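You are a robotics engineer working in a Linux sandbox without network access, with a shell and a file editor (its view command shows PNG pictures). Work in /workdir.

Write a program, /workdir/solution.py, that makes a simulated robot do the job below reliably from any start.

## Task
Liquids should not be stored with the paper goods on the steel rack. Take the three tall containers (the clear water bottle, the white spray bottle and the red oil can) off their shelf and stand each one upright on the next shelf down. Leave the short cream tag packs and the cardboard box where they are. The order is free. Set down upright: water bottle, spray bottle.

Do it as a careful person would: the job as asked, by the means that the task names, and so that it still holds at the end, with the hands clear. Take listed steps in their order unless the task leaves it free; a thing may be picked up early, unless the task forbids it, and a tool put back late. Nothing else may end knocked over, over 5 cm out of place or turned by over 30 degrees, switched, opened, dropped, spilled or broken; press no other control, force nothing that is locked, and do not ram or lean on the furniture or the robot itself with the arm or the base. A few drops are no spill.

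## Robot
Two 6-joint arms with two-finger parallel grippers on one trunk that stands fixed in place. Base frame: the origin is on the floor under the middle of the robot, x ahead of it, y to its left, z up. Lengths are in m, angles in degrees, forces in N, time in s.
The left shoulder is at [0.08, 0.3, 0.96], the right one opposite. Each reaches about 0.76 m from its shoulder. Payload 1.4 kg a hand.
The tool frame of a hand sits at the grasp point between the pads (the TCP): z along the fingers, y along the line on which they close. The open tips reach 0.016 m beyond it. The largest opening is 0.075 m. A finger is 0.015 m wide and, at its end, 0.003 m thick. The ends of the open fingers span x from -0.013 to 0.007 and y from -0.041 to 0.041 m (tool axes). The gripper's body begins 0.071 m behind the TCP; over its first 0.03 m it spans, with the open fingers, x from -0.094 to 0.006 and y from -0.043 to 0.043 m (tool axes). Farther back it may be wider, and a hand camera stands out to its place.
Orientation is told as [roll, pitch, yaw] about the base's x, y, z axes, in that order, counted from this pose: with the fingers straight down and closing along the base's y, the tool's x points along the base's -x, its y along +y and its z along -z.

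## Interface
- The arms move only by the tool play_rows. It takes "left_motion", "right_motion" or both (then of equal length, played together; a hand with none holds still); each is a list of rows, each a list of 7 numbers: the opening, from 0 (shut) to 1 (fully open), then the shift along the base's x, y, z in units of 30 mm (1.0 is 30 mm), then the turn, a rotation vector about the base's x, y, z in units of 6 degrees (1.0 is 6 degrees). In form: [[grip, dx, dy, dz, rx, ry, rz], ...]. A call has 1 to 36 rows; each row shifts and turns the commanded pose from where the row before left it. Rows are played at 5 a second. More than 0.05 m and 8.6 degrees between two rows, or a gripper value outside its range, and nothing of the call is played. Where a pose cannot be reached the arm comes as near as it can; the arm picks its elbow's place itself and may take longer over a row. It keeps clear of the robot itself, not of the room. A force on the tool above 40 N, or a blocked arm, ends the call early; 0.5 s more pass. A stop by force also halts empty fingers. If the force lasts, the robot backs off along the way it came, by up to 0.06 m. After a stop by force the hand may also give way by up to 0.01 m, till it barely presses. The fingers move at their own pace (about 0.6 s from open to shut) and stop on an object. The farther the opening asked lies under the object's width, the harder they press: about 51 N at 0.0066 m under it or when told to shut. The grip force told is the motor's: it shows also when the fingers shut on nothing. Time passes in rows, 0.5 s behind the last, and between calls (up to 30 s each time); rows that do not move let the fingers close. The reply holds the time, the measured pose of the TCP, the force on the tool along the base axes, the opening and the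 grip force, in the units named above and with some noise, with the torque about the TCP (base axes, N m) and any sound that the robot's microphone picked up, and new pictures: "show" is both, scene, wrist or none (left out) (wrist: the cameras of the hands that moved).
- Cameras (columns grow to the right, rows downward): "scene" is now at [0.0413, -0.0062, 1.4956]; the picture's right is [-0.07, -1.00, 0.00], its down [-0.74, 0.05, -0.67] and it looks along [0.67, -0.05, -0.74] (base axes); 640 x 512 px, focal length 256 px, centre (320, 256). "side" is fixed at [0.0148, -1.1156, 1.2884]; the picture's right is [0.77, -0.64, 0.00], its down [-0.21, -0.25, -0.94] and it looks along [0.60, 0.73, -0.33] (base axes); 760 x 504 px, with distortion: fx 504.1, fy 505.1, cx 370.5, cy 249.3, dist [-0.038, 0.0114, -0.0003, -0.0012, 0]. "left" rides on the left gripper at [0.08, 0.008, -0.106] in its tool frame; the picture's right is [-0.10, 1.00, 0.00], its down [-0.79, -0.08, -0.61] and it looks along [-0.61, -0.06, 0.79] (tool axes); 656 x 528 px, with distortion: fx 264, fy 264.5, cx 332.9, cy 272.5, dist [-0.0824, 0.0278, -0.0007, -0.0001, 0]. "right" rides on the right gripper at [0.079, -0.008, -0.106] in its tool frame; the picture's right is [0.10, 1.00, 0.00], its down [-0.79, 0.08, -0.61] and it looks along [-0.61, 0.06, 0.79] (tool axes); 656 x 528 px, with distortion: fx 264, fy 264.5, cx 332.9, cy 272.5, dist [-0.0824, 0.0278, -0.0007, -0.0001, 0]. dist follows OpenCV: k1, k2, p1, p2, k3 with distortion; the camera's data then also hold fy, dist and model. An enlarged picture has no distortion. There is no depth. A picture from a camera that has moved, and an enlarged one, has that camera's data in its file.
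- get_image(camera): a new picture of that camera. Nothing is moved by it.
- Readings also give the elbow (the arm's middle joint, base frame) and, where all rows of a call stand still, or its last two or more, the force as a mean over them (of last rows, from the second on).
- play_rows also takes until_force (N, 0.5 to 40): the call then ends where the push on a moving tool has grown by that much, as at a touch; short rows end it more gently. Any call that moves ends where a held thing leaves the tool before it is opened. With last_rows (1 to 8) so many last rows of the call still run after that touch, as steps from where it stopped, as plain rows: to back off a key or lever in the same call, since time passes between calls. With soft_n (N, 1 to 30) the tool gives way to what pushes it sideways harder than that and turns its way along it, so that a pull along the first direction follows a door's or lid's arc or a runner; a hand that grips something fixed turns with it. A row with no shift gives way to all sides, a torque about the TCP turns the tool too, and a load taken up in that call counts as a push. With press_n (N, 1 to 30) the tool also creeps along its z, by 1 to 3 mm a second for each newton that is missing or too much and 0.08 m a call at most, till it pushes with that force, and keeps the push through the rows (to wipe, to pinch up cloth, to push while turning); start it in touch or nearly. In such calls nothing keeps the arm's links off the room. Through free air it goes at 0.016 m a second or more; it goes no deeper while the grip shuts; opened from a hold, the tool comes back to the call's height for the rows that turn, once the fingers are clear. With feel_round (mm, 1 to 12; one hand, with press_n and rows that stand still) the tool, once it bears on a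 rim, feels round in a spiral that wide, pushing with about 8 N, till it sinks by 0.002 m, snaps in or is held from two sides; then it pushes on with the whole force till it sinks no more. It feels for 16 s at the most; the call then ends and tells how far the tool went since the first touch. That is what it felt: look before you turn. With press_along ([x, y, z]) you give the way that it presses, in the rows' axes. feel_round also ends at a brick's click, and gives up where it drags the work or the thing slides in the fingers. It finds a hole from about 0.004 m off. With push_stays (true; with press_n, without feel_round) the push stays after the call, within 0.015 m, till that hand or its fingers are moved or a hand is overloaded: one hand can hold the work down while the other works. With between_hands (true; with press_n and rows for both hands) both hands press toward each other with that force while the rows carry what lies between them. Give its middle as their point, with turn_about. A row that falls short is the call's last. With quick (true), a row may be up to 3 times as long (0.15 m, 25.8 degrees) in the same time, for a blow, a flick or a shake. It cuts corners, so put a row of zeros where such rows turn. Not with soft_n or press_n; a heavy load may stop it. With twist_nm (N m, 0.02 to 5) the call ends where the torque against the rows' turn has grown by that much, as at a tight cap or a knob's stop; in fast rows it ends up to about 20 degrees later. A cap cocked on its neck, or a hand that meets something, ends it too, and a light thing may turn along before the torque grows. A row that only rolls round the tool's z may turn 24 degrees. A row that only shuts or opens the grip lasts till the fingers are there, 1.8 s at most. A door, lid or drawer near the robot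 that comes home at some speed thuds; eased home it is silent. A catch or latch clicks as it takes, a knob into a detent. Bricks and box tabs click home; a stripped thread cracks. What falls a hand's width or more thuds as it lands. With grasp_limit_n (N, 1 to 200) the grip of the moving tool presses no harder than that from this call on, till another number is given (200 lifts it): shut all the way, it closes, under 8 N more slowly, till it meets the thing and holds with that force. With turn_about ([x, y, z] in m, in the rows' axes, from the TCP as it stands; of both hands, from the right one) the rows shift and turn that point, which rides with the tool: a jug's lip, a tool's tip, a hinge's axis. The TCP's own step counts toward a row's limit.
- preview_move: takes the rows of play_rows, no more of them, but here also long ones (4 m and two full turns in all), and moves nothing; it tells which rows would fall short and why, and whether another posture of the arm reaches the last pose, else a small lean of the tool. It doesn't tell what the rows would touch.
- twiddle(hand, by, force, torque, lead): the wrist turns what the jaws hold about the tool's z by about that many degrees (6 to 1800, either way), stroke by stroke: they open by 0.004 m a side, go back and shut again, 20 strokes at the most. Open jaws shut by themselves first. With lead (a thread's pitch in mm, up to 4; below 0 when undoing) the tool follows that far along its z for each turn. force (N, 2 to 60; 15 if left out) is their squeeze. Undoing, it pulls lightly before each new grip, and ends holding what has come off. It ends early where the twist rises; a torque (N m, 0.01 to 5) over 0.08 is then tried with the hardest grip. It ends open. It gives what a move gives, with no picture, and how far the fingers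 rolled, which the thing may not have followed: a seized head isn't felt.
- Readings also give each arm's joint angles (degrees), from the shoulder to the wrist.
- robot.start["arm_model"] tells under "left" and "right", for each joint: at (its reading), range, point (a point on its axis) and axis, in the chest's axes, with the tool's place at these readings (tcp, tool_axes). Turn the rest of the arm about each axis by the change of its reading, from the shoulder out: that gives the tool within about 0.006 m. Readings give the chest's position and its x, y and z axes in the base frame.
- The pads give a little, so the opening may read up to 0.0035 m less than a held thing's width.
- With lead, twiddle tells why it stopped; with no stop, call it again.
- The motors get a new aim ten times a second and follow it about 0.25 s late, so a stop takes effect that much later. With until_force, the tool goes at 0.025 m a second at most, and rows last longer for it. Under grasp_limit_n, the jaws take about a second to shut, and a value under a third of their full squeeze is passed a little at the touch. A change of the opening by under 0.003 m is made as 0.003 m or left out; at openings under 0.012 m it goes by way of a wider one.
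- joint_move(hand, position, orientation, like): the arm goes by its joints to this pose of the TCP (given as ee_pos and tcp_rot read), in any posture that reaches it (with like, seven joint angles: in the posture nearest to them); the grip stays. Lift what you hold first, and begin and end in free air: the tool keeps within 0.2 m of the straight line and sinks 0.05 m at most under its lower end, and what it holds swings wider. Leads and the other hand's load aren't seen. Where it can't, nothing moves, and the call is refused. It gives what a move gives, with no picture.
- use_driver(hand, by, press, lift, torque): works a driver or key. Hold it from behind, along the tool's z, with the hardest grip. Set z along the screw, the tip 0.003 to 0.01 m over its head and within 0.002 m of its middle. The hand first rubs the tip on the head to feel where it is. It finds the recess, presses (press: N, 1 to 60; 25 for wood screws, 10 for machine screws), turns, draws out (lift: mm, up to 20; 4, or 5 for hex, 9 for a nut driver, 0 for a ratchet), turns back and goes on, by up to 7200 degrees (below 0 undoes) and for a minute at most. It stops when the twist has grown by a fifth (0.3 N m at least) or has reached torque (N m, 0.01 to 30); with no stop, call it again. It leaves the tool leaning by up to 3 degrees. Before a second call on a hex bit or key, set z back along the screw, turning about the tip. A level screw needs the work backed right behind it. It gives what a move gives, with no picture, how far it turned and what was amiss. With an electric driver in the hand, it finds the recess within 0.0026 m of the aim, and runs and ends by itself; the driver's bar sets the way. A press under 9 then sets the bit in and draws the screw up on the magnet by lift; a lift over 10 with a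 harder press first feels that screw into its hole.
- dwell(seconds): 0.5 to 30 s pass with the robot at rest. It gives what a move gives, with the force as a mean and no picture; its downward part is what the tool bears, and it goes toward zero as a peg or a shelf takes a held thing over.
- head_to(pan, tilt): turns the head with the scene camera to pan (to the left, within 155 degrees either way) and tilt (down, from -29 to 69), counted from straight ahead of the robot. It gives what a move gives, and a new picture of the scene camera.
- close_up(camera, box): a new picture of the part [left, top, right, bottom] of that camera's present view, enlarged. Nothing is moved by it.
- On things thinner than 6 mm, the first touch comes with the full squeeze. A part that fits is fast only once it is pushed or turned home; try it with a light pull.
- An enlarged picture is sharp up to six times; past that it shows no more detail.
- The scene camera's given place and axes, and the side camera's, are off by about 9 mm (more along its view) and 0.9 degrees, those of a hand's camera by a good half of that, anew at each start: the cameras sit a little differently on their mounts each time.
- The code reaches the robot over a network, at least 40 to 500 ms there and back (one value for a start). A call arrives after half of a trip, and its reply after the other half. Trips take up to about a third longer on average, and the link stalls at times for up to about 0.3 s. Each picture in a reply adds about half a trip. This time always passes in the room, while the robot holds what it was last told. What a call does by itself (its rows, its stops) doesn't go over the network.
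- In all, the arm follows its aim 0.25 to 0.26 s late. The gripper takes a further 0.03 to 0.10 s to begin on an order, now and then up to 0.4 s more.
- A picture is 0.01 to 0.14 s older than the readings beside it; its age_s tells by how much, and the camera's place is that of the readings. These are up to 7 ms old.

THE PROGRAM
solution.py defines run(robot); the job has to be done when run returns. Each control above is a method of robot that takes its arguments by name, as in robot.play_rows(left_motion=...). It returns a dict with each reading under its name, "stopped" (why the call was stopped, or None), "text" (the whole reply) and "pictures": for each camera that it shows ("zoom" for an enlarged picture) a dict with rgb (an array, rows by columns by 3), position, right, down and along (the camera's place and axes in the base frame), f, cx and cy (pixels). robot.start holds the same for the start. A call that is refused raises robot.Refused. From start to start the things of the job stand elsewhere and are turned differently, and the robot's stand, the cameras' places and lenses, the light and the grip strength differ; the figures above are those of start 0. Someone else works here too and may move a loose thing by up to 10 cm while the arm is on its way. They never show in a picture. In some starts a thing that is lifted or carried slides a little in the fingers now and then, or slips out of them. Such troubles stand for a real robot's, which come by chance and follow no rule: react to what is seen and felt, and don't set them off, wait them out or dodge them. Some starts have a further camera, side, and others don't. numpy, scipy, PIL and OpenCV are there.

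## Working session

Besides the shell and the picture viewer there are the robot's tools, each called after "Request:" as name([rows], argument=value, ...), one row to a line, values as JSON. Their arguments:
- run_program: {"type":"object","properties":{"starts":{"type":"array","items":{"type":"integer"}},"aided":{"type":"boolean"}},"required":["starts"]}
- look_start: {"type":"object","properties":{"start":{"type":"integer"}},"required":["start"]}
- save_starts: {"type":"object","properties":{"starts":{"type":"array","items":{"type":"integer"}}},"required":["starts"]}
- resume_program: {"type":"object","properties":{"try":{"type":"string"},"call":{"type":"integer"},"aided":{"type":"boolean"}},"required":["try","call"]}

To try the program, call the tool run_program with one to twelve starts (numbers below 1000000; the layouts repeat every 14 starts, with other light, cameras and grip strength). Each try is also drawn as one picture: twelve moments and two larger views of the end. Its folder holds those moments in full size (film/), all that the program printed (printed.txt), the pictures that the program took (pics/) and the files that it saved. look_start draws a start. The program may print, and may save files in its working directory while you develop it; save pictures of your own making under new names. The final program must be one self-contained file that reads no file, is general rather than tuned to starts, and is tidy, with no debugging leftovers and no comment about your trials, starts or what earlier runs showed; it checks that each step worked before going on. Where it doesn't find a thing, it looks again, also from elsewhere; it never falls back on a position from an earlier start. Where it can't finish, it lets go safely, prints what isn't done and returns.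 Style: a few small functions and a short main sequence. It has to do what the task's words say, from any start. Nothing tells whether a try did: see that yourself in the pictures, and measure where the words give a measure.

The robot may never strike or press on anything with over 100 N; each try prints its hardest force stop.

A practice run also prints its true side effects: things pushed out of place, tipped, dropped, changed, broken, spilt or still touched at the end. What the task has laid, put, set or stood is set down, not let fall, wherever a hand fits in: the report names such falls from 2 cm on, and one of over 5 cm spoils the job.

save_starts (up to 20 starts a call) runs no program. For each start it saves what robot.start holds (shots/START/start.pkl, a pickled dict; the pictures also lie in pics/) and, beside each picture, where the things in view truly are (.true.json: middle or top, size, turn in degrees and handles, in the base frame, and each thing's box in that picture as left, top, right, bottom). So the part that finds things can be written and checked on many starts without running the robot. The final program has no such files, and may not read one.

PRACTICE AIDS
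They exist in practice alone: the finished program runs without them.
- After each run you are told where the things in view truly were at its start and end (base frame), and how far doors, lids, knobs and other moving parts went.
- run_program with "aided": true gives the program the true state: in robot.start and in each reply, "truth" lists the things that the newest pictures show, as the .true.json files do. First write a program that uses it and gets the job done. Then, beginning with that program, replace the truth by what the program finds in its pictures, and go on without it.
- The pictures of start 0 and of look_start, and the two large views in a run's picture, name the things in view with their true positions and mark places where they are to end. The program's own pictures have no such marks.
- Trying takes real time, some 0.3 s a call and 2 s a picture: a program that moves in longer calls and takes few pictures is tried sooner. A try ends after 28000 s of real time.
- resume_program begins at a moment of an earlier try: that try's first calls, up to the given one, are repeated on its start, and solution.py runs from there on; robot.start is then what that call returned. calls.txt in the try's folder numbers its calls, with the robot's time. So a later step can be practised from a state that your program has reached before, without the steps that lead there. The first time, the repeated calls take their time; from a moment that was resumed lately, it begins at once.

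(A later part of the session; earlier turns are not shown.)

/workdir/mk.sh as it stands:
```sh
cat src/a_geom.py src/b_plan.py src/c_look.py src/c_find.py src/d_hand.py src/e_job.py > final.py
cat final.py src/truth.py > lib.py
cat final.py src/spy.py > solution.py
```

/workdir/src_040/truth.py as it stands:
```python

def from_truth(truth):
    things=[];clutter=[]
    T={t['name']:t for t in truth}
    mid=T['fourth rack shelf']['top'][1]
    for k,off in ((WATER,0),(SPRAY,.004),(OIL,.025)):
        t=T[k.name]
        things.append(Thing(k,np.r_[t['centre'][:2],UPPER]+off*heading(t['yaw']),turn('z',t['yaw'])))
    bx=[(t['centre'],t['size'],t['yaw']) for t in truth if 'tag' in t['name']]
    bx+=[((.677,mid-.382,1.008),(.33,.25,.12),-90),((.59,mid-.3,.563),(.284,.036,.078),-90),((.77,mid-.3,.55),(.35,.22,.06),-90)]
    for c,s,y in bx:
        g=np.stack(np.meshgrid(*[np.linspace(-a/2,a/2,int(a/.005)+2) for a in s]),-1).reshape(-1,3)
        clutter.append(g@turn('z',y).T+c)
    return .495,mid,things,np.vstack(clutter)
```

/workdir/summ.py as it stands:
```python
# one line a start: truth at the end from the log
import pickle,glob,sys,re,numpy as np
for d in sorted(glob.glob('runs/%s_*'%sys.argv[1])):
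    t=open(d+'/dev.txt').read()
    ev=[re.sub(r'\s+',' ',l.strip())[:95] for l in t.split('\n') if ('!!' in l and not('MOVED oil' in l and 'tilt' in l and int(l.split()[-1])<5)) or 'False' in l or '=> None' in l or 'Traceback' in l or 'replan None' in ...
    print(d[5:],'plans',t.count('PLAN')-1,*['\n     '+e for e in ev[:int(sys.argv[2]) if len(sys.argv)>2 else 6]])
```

Request:
run_program(starts=[201,202,204], aided=true)

```text
start 201: the program ran to its end; ended at 382 s after 187 calls; force stops 0; side effects: none; picture: runs/043_start201/film.png
truly, at the start (base frame, m): water bottle middle [0.669, 0.084, 1.054], turned 123.0 degrees; fourth rack shelf top [0.715, -0.15, 0.524], turned -90.0 degrees; spray bottle middle [0.602, -0.02, 1.083], turned 164.0 degrees; oil can middle [0.584, -0.129, 1.041], turned -179.0 degrees; small tag pack middle [0.58, 0.308, 0.966], turned -4.0 degrees; extra large tag pack middle [0.58, -0.287, 0.966], turned 3.0 degrees; small tag pack middle [0.58, 0.223, 0.966], turned -3.0 degrees
truly, at the end (base frame, m): water bottle middle [0.614, 0.23, 0.63], turned 130.0 degrees; fourth rack shelf top [0.715, -0.15, 0.524], turned -90.0 degrees; spray bottle middle [0.61, 0.036, 0.659], turned -165.0 degrees; oil can middle [0.621, -0.222, 0.617], turned 151.0 degrees; extra large tag pack middle [0.58, -0.287, 0.966], turned 3.0 degrees; small tag pack middle [0.58, 0.308, 0.966], turned -4.0 degrees; small tag pack middle [0.58, 0.223, 0.966], turned -3.0 degrees; packing carton middle [0.677, -0.532, 1.008], turned -90.0 degrees; masking tape middle [0.576, 0.342, 1.384], turned -76.0 degrees; lid middle [0.614, 0.23, 0.734], turned 130.0 degrees
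truly, parts that move: spray bottle trigger turns from 0 (shut) to 20 (open) degrees: -0 at the start, -0 to -0 on the way, -0 at the end; cardboard box left flap turns from -90 (shut) to 60 (open) degrees: 7 at the start, 7 to 7 on the way, 7 at the end; cardboard box front flap turns from -90 (shut) to 60 (open) degrees: 6 at the start, 6 to 6 on the way, 6 at the end
water bottle: stands on the lower shelf
spray bottle: stands on the lower shelf
oil can: stands on the lower shelf

start 202: the program ran to its end; ended at 389 s after 170 calls; force stops 0; side effects: none; picture: runs/043_start202/film.png
truly, at the start (base frame, m): water bottle middle [0.694, 0.177, 1.054], turned 109.0 degrees; fourth rack shelf top [0.715, -0.15, 0.524], turned -90.0 degrees; spray bottle middle [0.567, 0.109, 1.083], turned 148.0 degrees; oil can middle [0.605, -0.053, 1.041], turned -17.0 degrees; small tag pack middle [0.58, 0.345, 0.966], turned -3.0 degrees; small tag pack middle [0.58, 0.43, 0.966], turned -4.0 degrees; extra large tag pack middle [0.58, -0.165, 0.966], turned 3.0 degrees
truly, at the end (base frame, m): water bottle middle [0.617, 0.29, 0.63], turned 159.0 degrees; fourth rack shelf top [0.715, -0.15, 0.524], turned -90.0 degrees; spray bottle middle [0.602, 0.029, 0.659], turned 82.0 degrees; oil can middle [0.646, -0.196, 0.617], turned -63.0 degrees; small tag pack middle [0.58, 0.345, 0.966], turned -3.0 degrees; small tag pack middle [0.58, 0.43, 0.966], turned -4.0 degrees; extra large tag pack middle [0.58, -0.165, 0.966], turned 3.0 degrees; lid middle [0.617, 0.29, 0.734], turned 159.0 degrees; packing carton middle [0.677, -0.532, 1.008], turned -90.0 degrees; masking tape middle [0.576, 0.342, 1.384], turned -76.0 degrees
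truly, parts that move: spray bottle trigger turns from 0 (shut) to 20 (open) degrees: -0 at the start, -0 to -0 on the way, -0 at the end
water bottle: stands on the lower shelf
spray bottle: stands on the lower shelf
oil can: stands on the lower shelf

start 204: the program ran to its end; ended at 291 s after 156 calls; force stops 0; side effects: water bottle tipped; water bottle was dropped, not set down; picture: runs/043_start204/film.png
truly, at the start (base frame, m): water bottle middle [0.563, 0.094, 1.054], turned -144.0 degrees; fourth rack shelf top [0.715, -0.2, 0.524], turned -90.0 degrees; spray bottle middle [0.677, -0.036, 1.083], turned -64.0 degrees; oil can middle [0.579, -0.179, 1.041], turned 7.0 degrees; extra large tag pack middle [0.58, -0.328, 0.966], turned 3.0 degrees; small tag pack middle [0.58, 0.267, 0.966], turned -4.0 degrees; small tag pack middle [0.58, 0.182, 0.966], turned -3.0 degrees; lid middle [0.563, 0.094, 1.158], turned -144.0 degrees
truly, at the end (base frame, m): water bottle middle [0.742, 0.228, 0.555], turned -100.0 degrees; fourth rack shelf top [0.715, -0.2, 0.524], turned -90.0 degrees; spray bottle middle [0.619, 0.074, 0.659], turned -97.0 degrees; oil can middle [0.585, -0.139, 0.617], turned 61.0 degrees; extra large tag pack middle [0.58, -0.328, 0.966], turned 3.0 degrees; small tag pack middle [0.58, 0.267, 0.966], turned -4.0 degrees; small tag pack middle [0.58, 0.182, 0.966], turned -3.0 degrees; masking tape middle [0.576, 0.292, 1.384], turned -76.0 degrees
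truly, parts that move: spray bottle trigger turns from 0 (shut) to 20 (open) degrees: -0 at the start, -0 to -0 on the way, -0 at the end
water bottle: NOT DONE, is not seen standing on the lower shelf
spray bottle: stands on the lower shelf
oil can: stands on the lower shelf
```

```bash
cd /workdir && python3 summ.py 043 10; grep -v "zoom\|still" runs/043_start201/dev.txt | cut -c1-175 | sed -n '2,45p'; grep -v "zoom\|still" runs/043_start204/dev.txt | cut -c1-175 | sed -n '2,14p'
```

```text
043_start201 plans 5 
     !! 24 stopped in row 9 (right hand): the held thing left the tool; the commanded 
     lift_out False w0.0 foot [ 0.544 -0.139 0.947] 
     stand_up False w0.0 [ 0 0 0 0 0 0] 
     => None 
     stand_up False w54.2 [ 12 10 40 -0 -5 7] 
     => None
043_start202 plans 4 
     stand_up False w74.8 [ 12 -6 14 -0 -3 -3] 
     => None 
     lift_out False w6.2 foot [ 0.389 -0.043 0.976] 
     stand_up False w6.2 [ 5 -3 -11 0 2 -1] 
     lift_out False w32.7 foot [0.359 0.046 0.974] 
     stand_up False w32.7 [ 6 8 -16 -1 1 3]
043_start204 plans 3 
     !! 29 heard: thud 
     stand_up False w75.0 [ 19 -5 21 -1 -4 -4] 
     => None
PLAN oil can right (0.003, 0.105) [ 0.548 -0.131  1.053  1.385 28.     0.   ] cost 1.3 end [  0.611  -0.209 -15.     28.   ] 7.0s
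   15 realign  sc 0.80 d [ 18   3  -6  -0   2   1] lean 2 err [ -3  -2  -2   0  -0  -0] w74.9 T [  4   2  -6] y1 t0
   18 realign  sc 0.77 d [ -1  -4  -0   0   1   1] lean 1 err [ -2   1   1  -1  -0   0] w74.9 T [-10  -4  -0] y1 t0
   21 realign  sc 0.74 d [ -3   0   0   0  -1  -0] lean 1 err [  0   0   2   0   0  -0] w74.9 T [-10  -1   0] y0 t0
  close_in True [  3   0   2   0   0  -0] bias [ 13  -2  -2   1   2   0]
  replan 1.5 [  0.585  -0.21    0.671 -30.     28.102]
   !! 24 stopped in row 9 (right hand): the held thing left the tool; the commanded 
   26 lift_out sc 0.19 d [  6  12 -12  -4  -3   1] lean 8 err [  0   0   0   0   0   0] w0.0 T [-28  30  58] y3 t0
   26 lift_out sc 0.76 d [ 43 -22 -60  -1   5  -3] lean 0 err [  0   0   0   0   0   0] w0.0 T [ -9   2  -1] y-1 t0
  lift_out False w0.0 foot [ 0.544 -0.139  0.947]
   26 stand_up sc 0.76 d [ -0  -0   0  -0   0   0] lean 0 err [  0   0   0   0   0   0] w0.0 T [ -9   2  -1] y-1 t0
  stand_up False w0.0 [  0   0   0   0   0   0]
  => None
PLAN spray bottle right (0, 0.188) [  0.591  -0.02    1.136 -15.923  -6.      0.   ] cost 2.9 end [ 0.603  0.095 15.     0.   ] 7.6s
   40 realign  sc 0.86 d [ -6   2  -3  -0  -1  -0] lean 1 err [ -2  -3  -1   1   1  -0] w54.2 T [-12   1  -3] y-0 t0
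   43 realign  sc 0.84 d [  4  -2  -0  -0  -0   0] lean 0 err [ -4   3   3  -1  -0   0] w54.2 T [ -3  -4  -0] y0 t0
   46 realign  sc 0.75 d [  3  -1  -1   0   1   1] lean 1 err [  0   1   2   0   0   0] w54.2 T [ -7  -1  -1] y1 t0
  close_in True [ -3   3   2   0   0   0] bias [ 14  -2  -8   1   1  -0]
  replan 3.6 [  0.601  -0.002   0.754 -15.      0.051]
   51 lift_out sc 0.62 d [  1   1  -5  -0   1  -1] lean 0 err [  2   1  -5  -0   0   0] w29.3 T [ -9  -1   2] y1 t1
   56 stand_up sc 0.19 d [  3  15  -0  -7   1   2] lean 3 err [ 12  10  40  -0  -5   7] w54.2 T [ 35  21  86] y1 t3
   56 stand_up sc 0.59 d [-33  -2 -69  -8  -3   0] lean 2 err [ 12  10  40  -0  -5   7] w54.2 T [  7  -7   7] y-1 t3
  stand_up False w54.2 [ 12  10  40  -0  -5   7]
  => None
  look 70 0.5 spray bottle 0.54 [ 0.562 -0.002] 169 T [ -6  -2   0] y2 t0
PLAN water bottle left (0, 0.102) [ 0.668  0.085  1.05   2.863 18.     0.   ] cost 2.2 end [  0.674   0.27  -15.     18.   ] 5.9s
   74 realign  sc 0.73 d [ -4  -7  22  -3  -0   1] lean 3 err [ -1   1   8  -0  -0  -0] w74.9 T [ -3 -11  23] y0 t0
   77 realign  sc 0.71 d [  3   5  -2  -1  -1  -2] lean 1 err [ -1  -2   3   0  -1  -0] w74.9 T [  4   4  -2] y0 t0
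   80 realign  sc 0.80 d [ -1   1  -1  -0  -0  -1] lean 0 err [  1  -1   1   0  -0  -0] w74.9 T [ -1   2  -1] y0 t0
  close_in True [  2  -2   2   0  -0  -0] bias [ -2  -2  19  -1  -1  -3]
  replan 2.1 [ 0.617  0.239  0.668 30.    17.92 ]
   85 lift_out sc 0.60 d [ -0  -2   1   0  -4  -0] lean 8 err [  6   1  -8   0   0   1] w58.1 T [ -1 -21   2] y0 t6
   88 stand_up sc 0.74 d [ -1  -0   0   0   1   0] lean 1 err [  5  -2   2  -0   0  -0] w58.1 T [  3   4  -5] y0 t1
   95 let_go   sc 0.78 d [ -5   3  -1  -1   2  -2] lean 1 err [  5   0  -1  -0   0   0] w74.9 T [ -1  -0  -5] y0 t0
   98 let_go   sc 0.80 d [ -7  -3   1  -0   1   0] lean 1 err [ -7   4 -15  -0   1   1] w74.9 T [ -2  -4  -4] y0 t0
  101 let_go   sc 0.79 d [ -1  -1  -1  -0   1   1] lean 2 err [  4  -4   5   0  -0  -0] w74.9 T [ -3  -7  -4] y0 t0
  => [0.611 0.223 0.524]
  look 111 0.5 spray bottle 0.56 [ 0.562 -0.022] 171 T [ -6 -22   0] y4 t0
PLAN oil can right (0.003, 0.105) [ 0.541 -0.142  1.053  0.059 28.     0.   ] cost 2.9 end [ 0.581 -0.211 30.    28.   ] 5.5s
  114 realign  sc 0.82 d [  4   3   4   0   1  -1] lean 1 err [ -3  -4   2  -1   0  -1] w74.9 T [ -7   3   4] y-1 t0
  117 realign  sc 0.76 d [ -2  -4   0   0  -0   1] lean 0 err [ -2   2   1  -0  -1   1] w74.9 T [-10  -4   0] y1 t0
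  120 realign  sc 0.74 d [ -4   1  -0  -0  -1  -0] lean 1 err [  0   1   1   0  -0   0] w74.9 T [-10  -0  -0] y-0 t0
  close_in True [  4  -0   2   0  -0   0] bias [ 12  -1  -2   1   2   0]
  replan 1.5 [  0.585  -0.21    0.671 -30.     27.903]
PLAN water bottle left (0, 0.102) [ 0.572  0.089  1.05  -1.662 18.     0.   ] cost 1.7 end [ 0.628  0.24  30.    18.   ] 6.5s
   15 realign  sc 0.71 d [ -2   5  -1   0   4   4] lean 4 err [ -1   3  -3  -0   0   0] w75.0 T [ -2  -0  -1] y0 t0
   18 realign  sc 0.68 d [  1   6  -1   0   0  -2] lean 0 err [ -1  -1   1   0  -0   0] w75.0 T [  9   1  -1] y0 t0
   21 realign  sc 0.71 d [  0   1  -2   0   1  -3] lean 1 err [ -1  -1   1  -0   0  -0] w75.0 T [  8  -3  -2] y0 t0
  close_in True [ -1  -2   3  -0   0  -0] bias [ -2   8   1   2   3   0]
  replan 1.7 [ 0.597  0.237  0.669 30.    18.051]
   26 lift_out sc 0.61 d [  0  -2   2   1  -4  -1] lean 6 err [  3  -2   3  -0  -0   0] w59.1 T [  9 -18   6] y0 t2
   !! 29 heard: thud
   31 stand_up sc 0.17 d [  4  16  25   0  -3   1] lean 11 err [ 19  -5  21  -1  -4  -4] w75.0 T [-112  26 179] y0 t90
   31 stand_up sc 0.38 d [ 35 -37 -72   3  10  -0] lean 2 err [ 19  -5  21  -1  -4  -4] w75.0 T [-93 -15  70] y0 t90
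  stand_up False w75.0 [ 19  -5  21  -1  -4  -4]
  => None
  look 44 0.5 water bottle 0.15 [0.626 0.237] 1 T [-116   9  75] y0 t90
```

```bash
cd /workdir && sh mk.sh && cat > chk.py <<'E'
# chk.py RUN: verdict a start from the reports
import glob,sys,re,os
for d in sorted(glob.glob('runs/%s_*'%sys.argv[1])): print(d,os.listdir(d))
E
python3 chk.py 043
```

```text
runs/043_start201 ['film', 'dev.txt', 'calls.txt', 'solution.py', 'fits.pkl', 'printed.txt', 'pics', 'log.pkl', 'film.png']
runs/043_start202 ['film', 'dev.txt', 'calls.txt', 'solution.py', 'fits.pkl', 'printed.txt', 'pics', 'log.pkl', 'film.png']
runs/043_start204 ['film', 'dev.txt', 'calls.txt', 'solution.py', 'fits.pkl', 'printed.txt', 'pics', 'log.pkl', 'film.png']
```

Request:
run_program(starts=[212,213,214,215,216,217,218,219,220,221,222,223], aided=true)

```text
start 212: the program ran to its end; ended at 296 s after 149 calls; force stops 0; side effects: none; picture: runs/044_start212/film.png
truly, at the start (base frame, m): water bottle middle [0.632, 0.206, 1.054], turned -140.0 degrees; fourth rack shelf top [0.715, -0.15, 0.524], turned -90.0 degrees; spray bottle middle [0.589, 0.057, 1.083], turned -128.0 degrees; oil can middle [0.657, -0.07, 1.041], turned -178.0 degrees; small tag pack middle [0.58, 0.317, 0.966], turned -3.0 degrees; small tag pack middle [0.58, 0.402, 0.966], turned -4.0 degrees; extra large tag pack middle [0.58, -0.193, 0.966], turned 3.0 degrees; lid middle [0.632, 0.206, 1.158], turned -140.0 degrees
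truly, at the end (base frame, m): water bottle middle [0.593, 0.242, 0.63], turned -96.0 degrees; fourth rack shelf top [0.715, -0.15, 0.524], turned -90.0 degrees; spray bottle middle [0.601, -0.071, 0.659], turned -82.0 degrees; oil can middle [0.624, 0.102, 0.617], turned -163.0 degrees; small tag pack middle [0.58, 0.317, 0.966], turned -3.0 degrees; small tag pack middle [0.58, 0.402, 0.966], turned -4.0 degrees; extra large tag pack middle [0.58, -0.193, 0.966], turned 3.0 degrees; lid middle [0.593, 0.242, 0.734], turned -96.0 degrees; packing carton middle [0.677, -0.532, 1.008], turned -90.0 degrees; masking tape middle [0.576, 0.342, 1.384], turned -76.0 degrees
truly, parts that move: spray bottle trigger turns from 0 (shut) to 20 (open) degrees: -0 at the start, -0 to -0 on the way, -0 at the end
water bottle: stands on the lower shelf
spray bottle: stands on the lower shelf
oil can: stands on the lower shelf

start 213: the program ran to its end; ended at 269 s after 127 calls; force stops 1, the hardest at 40 N; side effects: none; picture: runs/044_start213/film.png
truly, at the start (base frame, m): water bottle middle [0.593, 0.158, 1.054], turned 135.0 degrees; fourth rack shelf top [0.715, -0.1, 0.524], turned -90.0 degrees; spray bottle middle [0.7, 0.035, 1.083], turned -104.0 degrees; oil can middle [0.633, -0.131, 1.041], turned -11.0 degrees; small tag pack middle [0.58, 0.333, 0.966], turned -4.0 degrees; small tag pack middle [0.58, 0.248, 0.966], turned -3.0 degrees; extra large tag pack middle [0.58, -0.262, 0.966], turned 3.0 degrees; lid middle [0.593, 0.158, 1.158], turned 135.0 degrees; packing carton middle [0.677, -0.482, 1.008], turned -90.0 degrees; hand brush middle [0.59, -0.4, 0.563], turned -90.0 degrees
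truly, at the end (base frame, m): water bottle middle [0.616, 0.238, 0.63], turned 107.0 degrees; fourth rack shelf top [0.715, -0.1, 0.524], turned -90.0 degrees; spray bottle middle [0.606, 0.13, 0.659], turned -55.0 degrees; oil can middle [0.697, -0.142, 0.617], turned -35.0 degrees; small tag pack middle [0.58, 0.333, 0.966], turned -4.0 degrees; small tag pack middle [0.58, 0.248, 0.966], turned -3.0 degrees; extra large tag pack middle [0.58, -0.262, 0.966], turned 3.0 degrees; packing carton middle [0.677, -0.482, 1.008], turned -90.0 degrees; spray bottle trigger middle [0.585, 0.16, 0.749], turned to -0.0 degrees (shut 0.0, open 20.0)
truly, parts that move: spray bottle trigger turns from 0 (shut) to 20 (open) degrees: -0 at the start, -0 to -0 on the way, -0 at the end; cardboard box left flap turns from -90 (shut) to 60 (open) degrees: 7 at the start, 7 to 7 on the way, 7 at the end
water bottle: stands on the lower shelf
spray bottle: stands on the lower shelf
oil can: stands on the lower shelf

start 214: the program ran to its end; ended at 280 s after 125 calls; force stops 0; side effects: none; picture: runs/044_start214/film.png
truly, at the start (base frame, m): water bottle middle [0.572, 0.178, 1.054], turned 129.0 degrees; fourth rack shelf top [0.715, -0.15, 0.524], turned -90.0 degrees; spray bottle middle [0.635, 0.018, 1.083], turned 88.0 degrees; oil can middle [0.584, -0.12, 1.041], turned -2.0 degrees; small tag pack middle [0.617, 0.265, 0.966], turned -3.0 degrees; small tag pack middle [0.617, 0.35, 0.966], turned -4.0 degrees; extra large tag pack middle [0.617, -0.245, 0.966], turned 3.0 degrees; lid middle [0.572, 0.178, 1.158], turned 129.0 degrees
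truly, at the end (base frame, m): water bottle middle [0.593, 0.268, 0.63], turned 175.0 degrees; fourth rack shelf top [0.715, -0.15, 0.524], turned -90.0 degrees; spray bottle middle [0.604, -0.025, 0.659], turned 115.0 degrees; oil can middle [0.632, 0.097, 0.617], turned 1.0 degrees; small tag pack middle [0.617, 0.35, 0.966], turned -4.0 degrees; small tag pack middle [0.617, 0.265, 0.966], turned -3.0 degrees; extra large tag pack middle [0.617, -0.245, 0.966], turned 3.0 degrees; lid middle [0.593, 0.268, 0.734], turned 175.0 degrees; packing carton middle [0.677, -0.532, 1.008], turned -90.0 degrees; masking tape middle [0.576, 0.342, 1.384], turned -76.0 degrees
truly, parts that move: spray bottle trigger turns from 0 (shut) to 20 (open) degrees: -0 at the start, -0 to -0 on the way, -0 at the end
water bottle: stands on the lower shelf
spray bottle: stands on the lower shelf
oil can: stands on the lower shelf

start 215: the program ran to its end; ended at 261 s after 122 calls; force stops 0; side effects: none; picture: runs/044_start215/film.png
truly, at the start (base frame, m): water bottle middle [0.669, 0.084, 1.054], turned 123.0 degrees; fourth rack shelf top [0.715, -0.15, 0.524], turned -90.0 degrees; spray bottle middle [0.602, -0.02, 1.083], turned 164.0 degrees; oil can middle [0.584, -0.129, 1.041], turned -179.0 degrees; small tag pack middle [0.58, 0.308, 0.966], turned -4.0 degrees; extra large tag pack middle [0.58, -0.287, 0.966], turned 3.0 degrees; small tag pack middle [0.58, 0.223, 0.966], turned -3.0 degrees
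truly, at the end (base frame, m): water bottle middle [0.587, 0.302, 0.63], turned 139.0 degrees; fourth rack shelf top [0.715, -0.15, 0.524], turned -90.0 degrees; spray bottle middle [0.625, 0.069, 0.659], turned 180.0 degrees; oil can middle [0.627, -0.172, 0.617], turned 180.0 degrees; extra large tag pack middle [0.58, -0.287, 0.966], turned 3.0 degrees; small tag pack middle [0.58, 0.308, 0.966], turned -4.0 degrees; small tag pack middle [0.58, 0.223, 0.966], turned -3.0 degrees; lid middle [0.587, 0.302, 0.734], turned 139.0 degrees; packing carton middle [0.677, -0.532, 1.008], turned -90.0 degrees; masking tape middle [0.576, 0.342, 1.384], turned -76.0 degrees
truly, parts that move: spray bottle trigger turns from 0 (shut) to 20 (open) degrees: -0 at the start, -0 to -0 on the way, -0 at the end; cardboard box left flap turns from -90 (shut) to 60 (open) degrees: 7 at the start, 7 to 7 on the way, 7 at the end
water bottle: stands on the lower shelf
spray bottle: stands on the lower shelf
oil can: stands on the lower shelf

start 216: the program ran to its end; ended at 245 s after 125 calls; force stops 0; side effects: none; picture: runs/044_start216/film.png
truly, at the start (base frame, m): water bottle middle [0.694, 0.177, 1.054], turned 109.0 degrees; fourth rack shelf top [0.715, -0.15, 0.524], turned -90.0 degrees; spray bottle middle [0.567, 0.109, 1.083], turned 148.0 degrees; oil can middle [0.605, -0.053, 1.041], turned -17.0 degrees; small tag pack middle [0.58, 0.345, 0.966], turned -3.0 degrees; small tag pack middle [0.58, 0.43, 0.966], turned -4.0 degrees; extra large tag pack middle [0.58, -0.165, 0.966], turned 3.0 degrees
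truly, at the end (base frame, m): water bottle middle [0.628, 0.239, 0.63], turned 133.0 degrees; fourth rack shelf top [0.715, -0.15, 0.524], turned -90.0 degrees; spray bottle middle [0.626, -0.053, 0.659], turned -179.0 degrees; oil can middle [0.635, -0.163, 0.617], turned -38.0 degrees; small tag pack middle [0.58, 0.345, 0.966], turned -3.0 degrees; small tag pack middle [0.58, 0.43, 0.966], turned -4.0 degrees; extra large tag pack middle [0.58, -0.165, 0.966], turned 3.0 degrees; packing carton middle [0.677, -0.532, 1.008], turned -90.0 degrees
truly, parts that move: spray bottle trigger turns from 0 (shut) to 20 (open) degrees: -0 at the start, -0 to -0 on the way, -0 at the end
water bottle: stands on the lower shelf
spray bottle: stands on the lower shelf
oil can: stands on the lower shelf

start 217: the program ran to its end; ended at 239 s after 125 calls; force stops 0; side effects: none; picture: runs/044_start217/film.png
truly, at the start (base frame, m): water bottle middle [0.527, 0.14, 1.054], turned -137.0 degrees; fourth rack shelf top [0.715, -0.15, 0.524], turned -90.0 degrees; spray bottle middle [0.642, 0.13, 1.083], turned 173.0 degrees; oil can middle [0.593, -0.049, 1.041], turned 3.0 degrees; small tag pack middle [0.58, 0.329, 0.966], turned -3.0 degrees; small tag pack middle [0.58, 0.414, 0.966], turned -4.0 degrees; extra large tag pack middle [0.58, -0.181, 0.966], turned 3.0 degrees; lid middle [0.527, 0.14, 1.158], turned -137.0 degrees
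truly, at the end (base frame, m): water bottle middle [0.595, 0.287, 0.63], turned -93.0 degrees; fourth rack shelf top [0.715, -0.15, 0.524], turned -90.0 degrees; spray bottle middle [0.613, -0.031, 0.659], turned -162.0 degrees; oil can middle [0.661, -0.166, 0.617], turned -61.0 degrees; small tag pack middle [0.58, 0.329, 0.966], turned -3.0 degrees; small tag pack middle [0.58, 0.414, 0.966], turned -4.0 degrees; extra large tag pack middle [0.58, -0.181, 0.966], turned 3.0 degrees; lid middle [0.595, 0.287, 0.734], turned -93.0 degrees; packing carton middle [0.677, -0.532, 1.008], turned -90.0 degrees
truly, parts that move: spray bottle trigger turns from 0 (shut) to 20 (open) degrees: -0 at the start, -0 to -0 on the way, -0 at the end
water bottle: stands on the lower shelf
spray bottle: stands on the lower shelf
oil can: stands on the lower shelf

start 218: the program ran to its end; ended at 233 s after 125 calls; force stops 0; side effects: none; picture: runs/044_start218/film.png
truly, at the start (base frame, m): water bottle middle [0.563, 0.094, 1.054], turned -144.0 degrees; fourth rack shelf top [0.715, -0.2, 0.524], turned -90.0 degrees; spray bottle middle [0.677, -0.036, 1.083], turned -64.0 degrees; oil can middle [0.579, -0.179, 1.041], turned 7.0 degrees; extra large tag pack middle [0.58, -0.328, 0.966], turned 3.0 degrees; small tag pack middle [0.58, 0.267, 0.966], turned -4.0 degrees; small tag pack middle [0.58, 0.182, 0.966], turned -3.0 degrees; lid middle [0.563, 0.094, 1.158], turned -144.0 degrees
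truly, at the end (base frame, m): water bottle middle [0.623, 0.267, 0.63], turned -125.0 degrees; fourth rack shelf top [0.715, -0.2, 0.524], turned -90.0 degrees; spray bottle middle [0.62, 0.072, 0.659], turned -95.0 degrees; oil can middle [0.587, -0.141, 0.617], turned 61.0 degrees; small tag pack middle [0.58, 0.267, 0.966], turned -4.0 degrees; extra large tag pack middle [0.58, -0.328, 0.966], turned 3.0 degrees; small tag pack middle [0.58, 0.182, 0.966], turned -3.0 degrees; lid middle [0.623, 0.267, 0.734], turned -125.0 degrees; masking tape middle [0.576, 0.292, 1.384], turned -76.0 degrees
truly, parts that move: spray bottle trigger turns from 0 (shut) to 20 (open) degrees: -0 at the start, -0 to -0 on the way, -0 at the end
water bottle: stands on the lower shelf
spray bottle: stands on the lower shelf
oil can: stands on the lower shelf

start 219: the program ran to its end; ended at 263 s after 122 calls; force stops 0; side effects: none; picture: runs/044_start219/film.png
truly, at the start (base frame, m): water bottle middle [0.544, 0.154, 1.054], turned -172.0 degrees; fourth rack shelf top [0.715, -0.2, 0.524], turned -90.0 degrees; spray bottle middle [0.647, 0.029, 1.083], turned 33.0 degrees; oil can middle [0.631, -0.161, 1.041], turned -178.0 degrees; small tag pack middle [0.58, 0.341, 0.966], turned -4.0 degrees; small tag pack middle [0.58, 0.256, 0.966], turned -3.0 degrees; extra large tag pack middle [0.58, -0.254, 0.966], turned 3.0 degrees; lid middle [0.544, 0.154, 1.158], turned -172.0 degrees
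truly, at the end (base frame, m): water bottle middle [0.591, 0.262, 0.63], turned -139.0 degrees; fourth rack shelf top [0.715, -0.2, 0.524], turned -90.0 degrees; spray bottle middle [0.607, 0.017, 0.659], turned -22.0 degrees; oil can middle [0.619, -0.221, 0.617], turned 151.0 degrees; small tag pack middle [0.58, 0.341, 0.966], turned -4.0 degrees; small tag pack middle [0.58, 0.256, 0.966], turned -3.0 degrees; extra large tag pack middle [0.58, -0.254, 0.966], turned 3.0 degrees; lid middle [0.591, 0.262, 0.734], turned -139.0 degrees
truly, parts that move: spray bottle trigger turns from 0 (shut) to 20 (open) degrees: -0 at the start, -0 to -0 on the way, -0 at the end
water bottle: stands on the lower shelf
spray bottle: stands on the lower shelf
oil can: stands on the lower shelf

start 220: the program ran to its end; ended at 257 s after 122 calls; force stops 0; side effects: none; picture: runs/044_start220/film.png
truly, at the start (base frame, m): water bottle middle [0.686, 0.326, 1.054], turned 38.0 degrees; fourth rack shelf top [0.715, -0.1, 0.524], turned -90.0 degrees; spray bottle middle [0.622, 0.148, 1.083], turned 3.0 degrees; oil can middle [0.576, 0.021, 1.041], turned 171.0 degrees; small tag pack middle [0.58, 0.391, 0.966], turned -3.0 degrees; small tag pack middle [0.58, 0.476, 0.966], turned -4.0 degrees; extra large tag pack middle [0.58, -0.119, 0.966], turned 3.0 degrees; spray bottle trigger middle [0.585, 0.146, 1.173], turned to -0.0 degrees (shut 0.0, open 20.0); packing carton middle [0.677, -0.482, 1.008], turned -90.0 degrees; hand brush middle [0.59, -0.4, 0.563], turned -90.0 degrees
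truly, at the end (base frame, m): water bottle middle [0.618, 0.24, 0.63], turned 63.0 degrees; fourth rack shelf top [0.715, -0.1, 0.524], turned -90.0 degrees; spray bottle middle [0.644, 0.076, 0.659], turned 33.0 degrees; oil can middle [0.661, -0.147, 0.617], turned -179.0 degrees; small tag pack middle [0.58, 0.391, 0.966], turned -3.0 degrees; small tag pack middle [0.58, 0.476, 0.966], turned -4.0 degrees; extra large tag pack middle [0.58, -0.119, 0.966], turned 3.0 degrees; packing carton middle [0.677, -0.482, 1.008], turned -90.0 degrees
truly, parts that move: spray bottle trigger turns from 0 (shut) to 20 (open) degrees: -0 at the start, -0 to -0 on the way, -0 at the end; cardboard box left flap turns from -90 (shut) to 60 (open) degrees: 7 at the start, 7 to 7 on the way, 7 at the end; cardboard box front flap turns from -90 (shut) to 60 (open) degrees: 6 at the start, 6 to 6 on the way, 6 at the end
water bottle: stands on the lower shelf
spray bottle: stands on the lower shelf
oil can: stands on the lower shelf

start 221: the program ran to its end; ended at 273 s after 125 calls; force stops 0; side effects: none; picture: runs/044_start221/film.png
truly, at the start (base frame, m): water bottle middle [0.707, 0.054, 1.054], turned -80.0 degrees; fourth rack shelf top [0.715, -0.2, 0.524], turned -90.0 degrees; spray bottle middle [0.64, -0.118, 1.083], turned -16.0 degrees; oil can middle [0.625, -0.253, 1.041], turned 13.0 degrees; small tag pack middle [0.58, 0.228, 0.966], turned -4.0 degrees; extra large tag pack middle [0.58, -0.367, 0.966], turned 3.0 degrees; small tag pack middle [0.58, 0.143, 0.966], turned -3.0 degrees
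truly, at the end (base frame, m): water bottle middle [0.596, 0.301, 0.63], turned -35.0 degrees; fourth rack shelf top [0.715, -0.2, 0.524], turned -90.0 degrees; spray bottle middle [0.606, 0.124, 0.659], turned 62.0 degrees; oil can middle [0.665, -0.148, 0.617], turned -18.0 degrees; extra large tag pack middle [0.58, -0.367, 0.966], turned 3.0 degrees; small tag pack middle [0.58, 0.228, 0.966], turned -4.0 degrees; small tag pack middle [0.58, 0.143, 0.966], turned -3.0 degrees; lid middle [0.596, 0.301, 0.734], turned -35.0 degrees; masking tape middle [0.576, 0.292, 1.384], turned -76.0 degrees
truly, parts that move: spray bottle trigger turns from 0 (shut) to 20 (open) degrees: -0 at the start, -0 to -0 on the way, -0 at the end
water bottle: stands on the lower shelf
spray bottle: stands on the lower shelf
oil can: stands on the lower shelf

start 222: the program ran to its end; ended at 577 s after 259 calls; force stops 0; side effects: oil can tipped; oil can on the floor; oil can was dropped, not set down; oil can was let fall 75 cm into its place; picture: runs/044_start222/film.png
truly, at the start (base frame, m): water bottle middle [0.548, 0.212, 1.054], turned 163.0 degrees; fourth rack shelf top [0.715, -0.1, 0.524], turned -90.0 degrees; spray bottle middle [0.577, 0.041, 1.083], turned 10.0 degrees; oil can middle [0.603, -0.083, 1.041], turned -158.0 degrees; small tag pack middle [0.624, 0.315, 0.966], turned -3.0 degrees; small tag pack middle [0.624, 0.4, 0.966], turned -4.0 degrees; extra large tag pack middle [0.624, -0.195, 0.966], turned 3.0 degrees; lid middle [0.548, 0.212, 1.158], turned 163.0 degrees; packing carton middle [0.677, -0.482, 1.008], turned -90.0 degrees; hand brush middle [0.59, -0.4, 0.563], turned -90.0 degrees
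truly, at the end (base frame, m): water bottle middle [0.593, 0.199, 0.63], turned 119.0 degrees; fourth rack shelf top [0.715, -0.1, 0.524], turned -90.0 degrees; spray bottle middle [0.626, -0.007, 0.659], turned -17.0 degrees; oil can middle [0.178, -0.206, 0.042], turned -29.0 degrees; small tag pack middle [0.624, 0.315, 0.966], turned -3.0 degrees; extra large tag pack middle [0.624, -0.195, 0.966], turned 3.0 degrees; small tag pack middle [0.624, 0.4, 0.966], turned -4.0 degrees; packing carton middle [0.677, -0.482, 1.008], turned -90.0 degrees; lid middle [0.593, 0.199, 0.734], turned 119.0 degrees
truly, parts that move: spray bottle trigger turns from 0 (shut) to 20 (open) degrees: -0 at the start, -0 to -0 on the way, -0 at the end
water bottle: stands on the lower shelf
spray bottle: stands on the lower shelf
oil can: NOT DONE, is not seen standing on the lower shelf

start 223: the program ran to its end; ended at 244 s after 131 calls; force stops 0; side effects: none; picture: runs/044_start223/film.png
truly, at the start (base frame, m): water bottle middle [0.694, 0.124, 1.054], turned 90.0 degrees; fourth rack shelf top [0.715, -0.15, 0.524], turned -90.0 degrees; spray bottle middle [0.595, 0.061, 1.083], turned 77.0 degrees; oil can middle [0.712, -0.122, 1.041], turned -154.0 degrees; small tag pack middle [0.63, 0.265, 0.966], turned -3.0 degrees; small tag pack middle [0.63, 0.35, 0.966], turned -4.0 degrees; extra large tag pack middle [0.63, -0.245, 0.966], turned 3.0 degrees
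truly, at the end (base frame, m): water bottle middle [0.646, 0.296, 0.63], turned 115.0 degrees; fourth rack shelf top [0.715, -0.15, 0.524], turned -90.0 degrees; spray bottle middle [0.602, 0.034, 0.659], turned 43.0 degrees; oil can middle [0.648, -0.168, 0.617], turned -141.0 degrees; small tag pack middle [0.63, 0.35, 0.966], turned -4.0 degrees; small tag pack middle [0.63, 0.265, 0.966], turned -3.0 degrees; extra large tag pack middle [0.63, -0.245, 0.966], turned 3.0 degrees; packing carton middle [0.677, -0.532, 1.008], turned -90.0 degrees; lid middle [0.646, 0.296, 0.734], turned 115.0 degrees; masking tape middle [0.576, 0.342, 1.384], turned -76.0 degrees
truly, parts that move: spray bottle trigger turns from 0 (shut) to 20 (open) degrees: -0 at the start, -0 to -0 on the way, -0 at the end; cardboard box left flap turns from -90 (shut) to 60 (open) degrees: 7 at the start, 7 to 7 on the way, 7 at the end; cardboard box front flap turns from -90 (shut) to 60 (open) degrees: 6 at the start, 6 to 6 on the way, 6 at the end
water bottle: stands on the lower shelf
spray bottle: stands on the lower shelf
oil can: stands on the lower shelf
```

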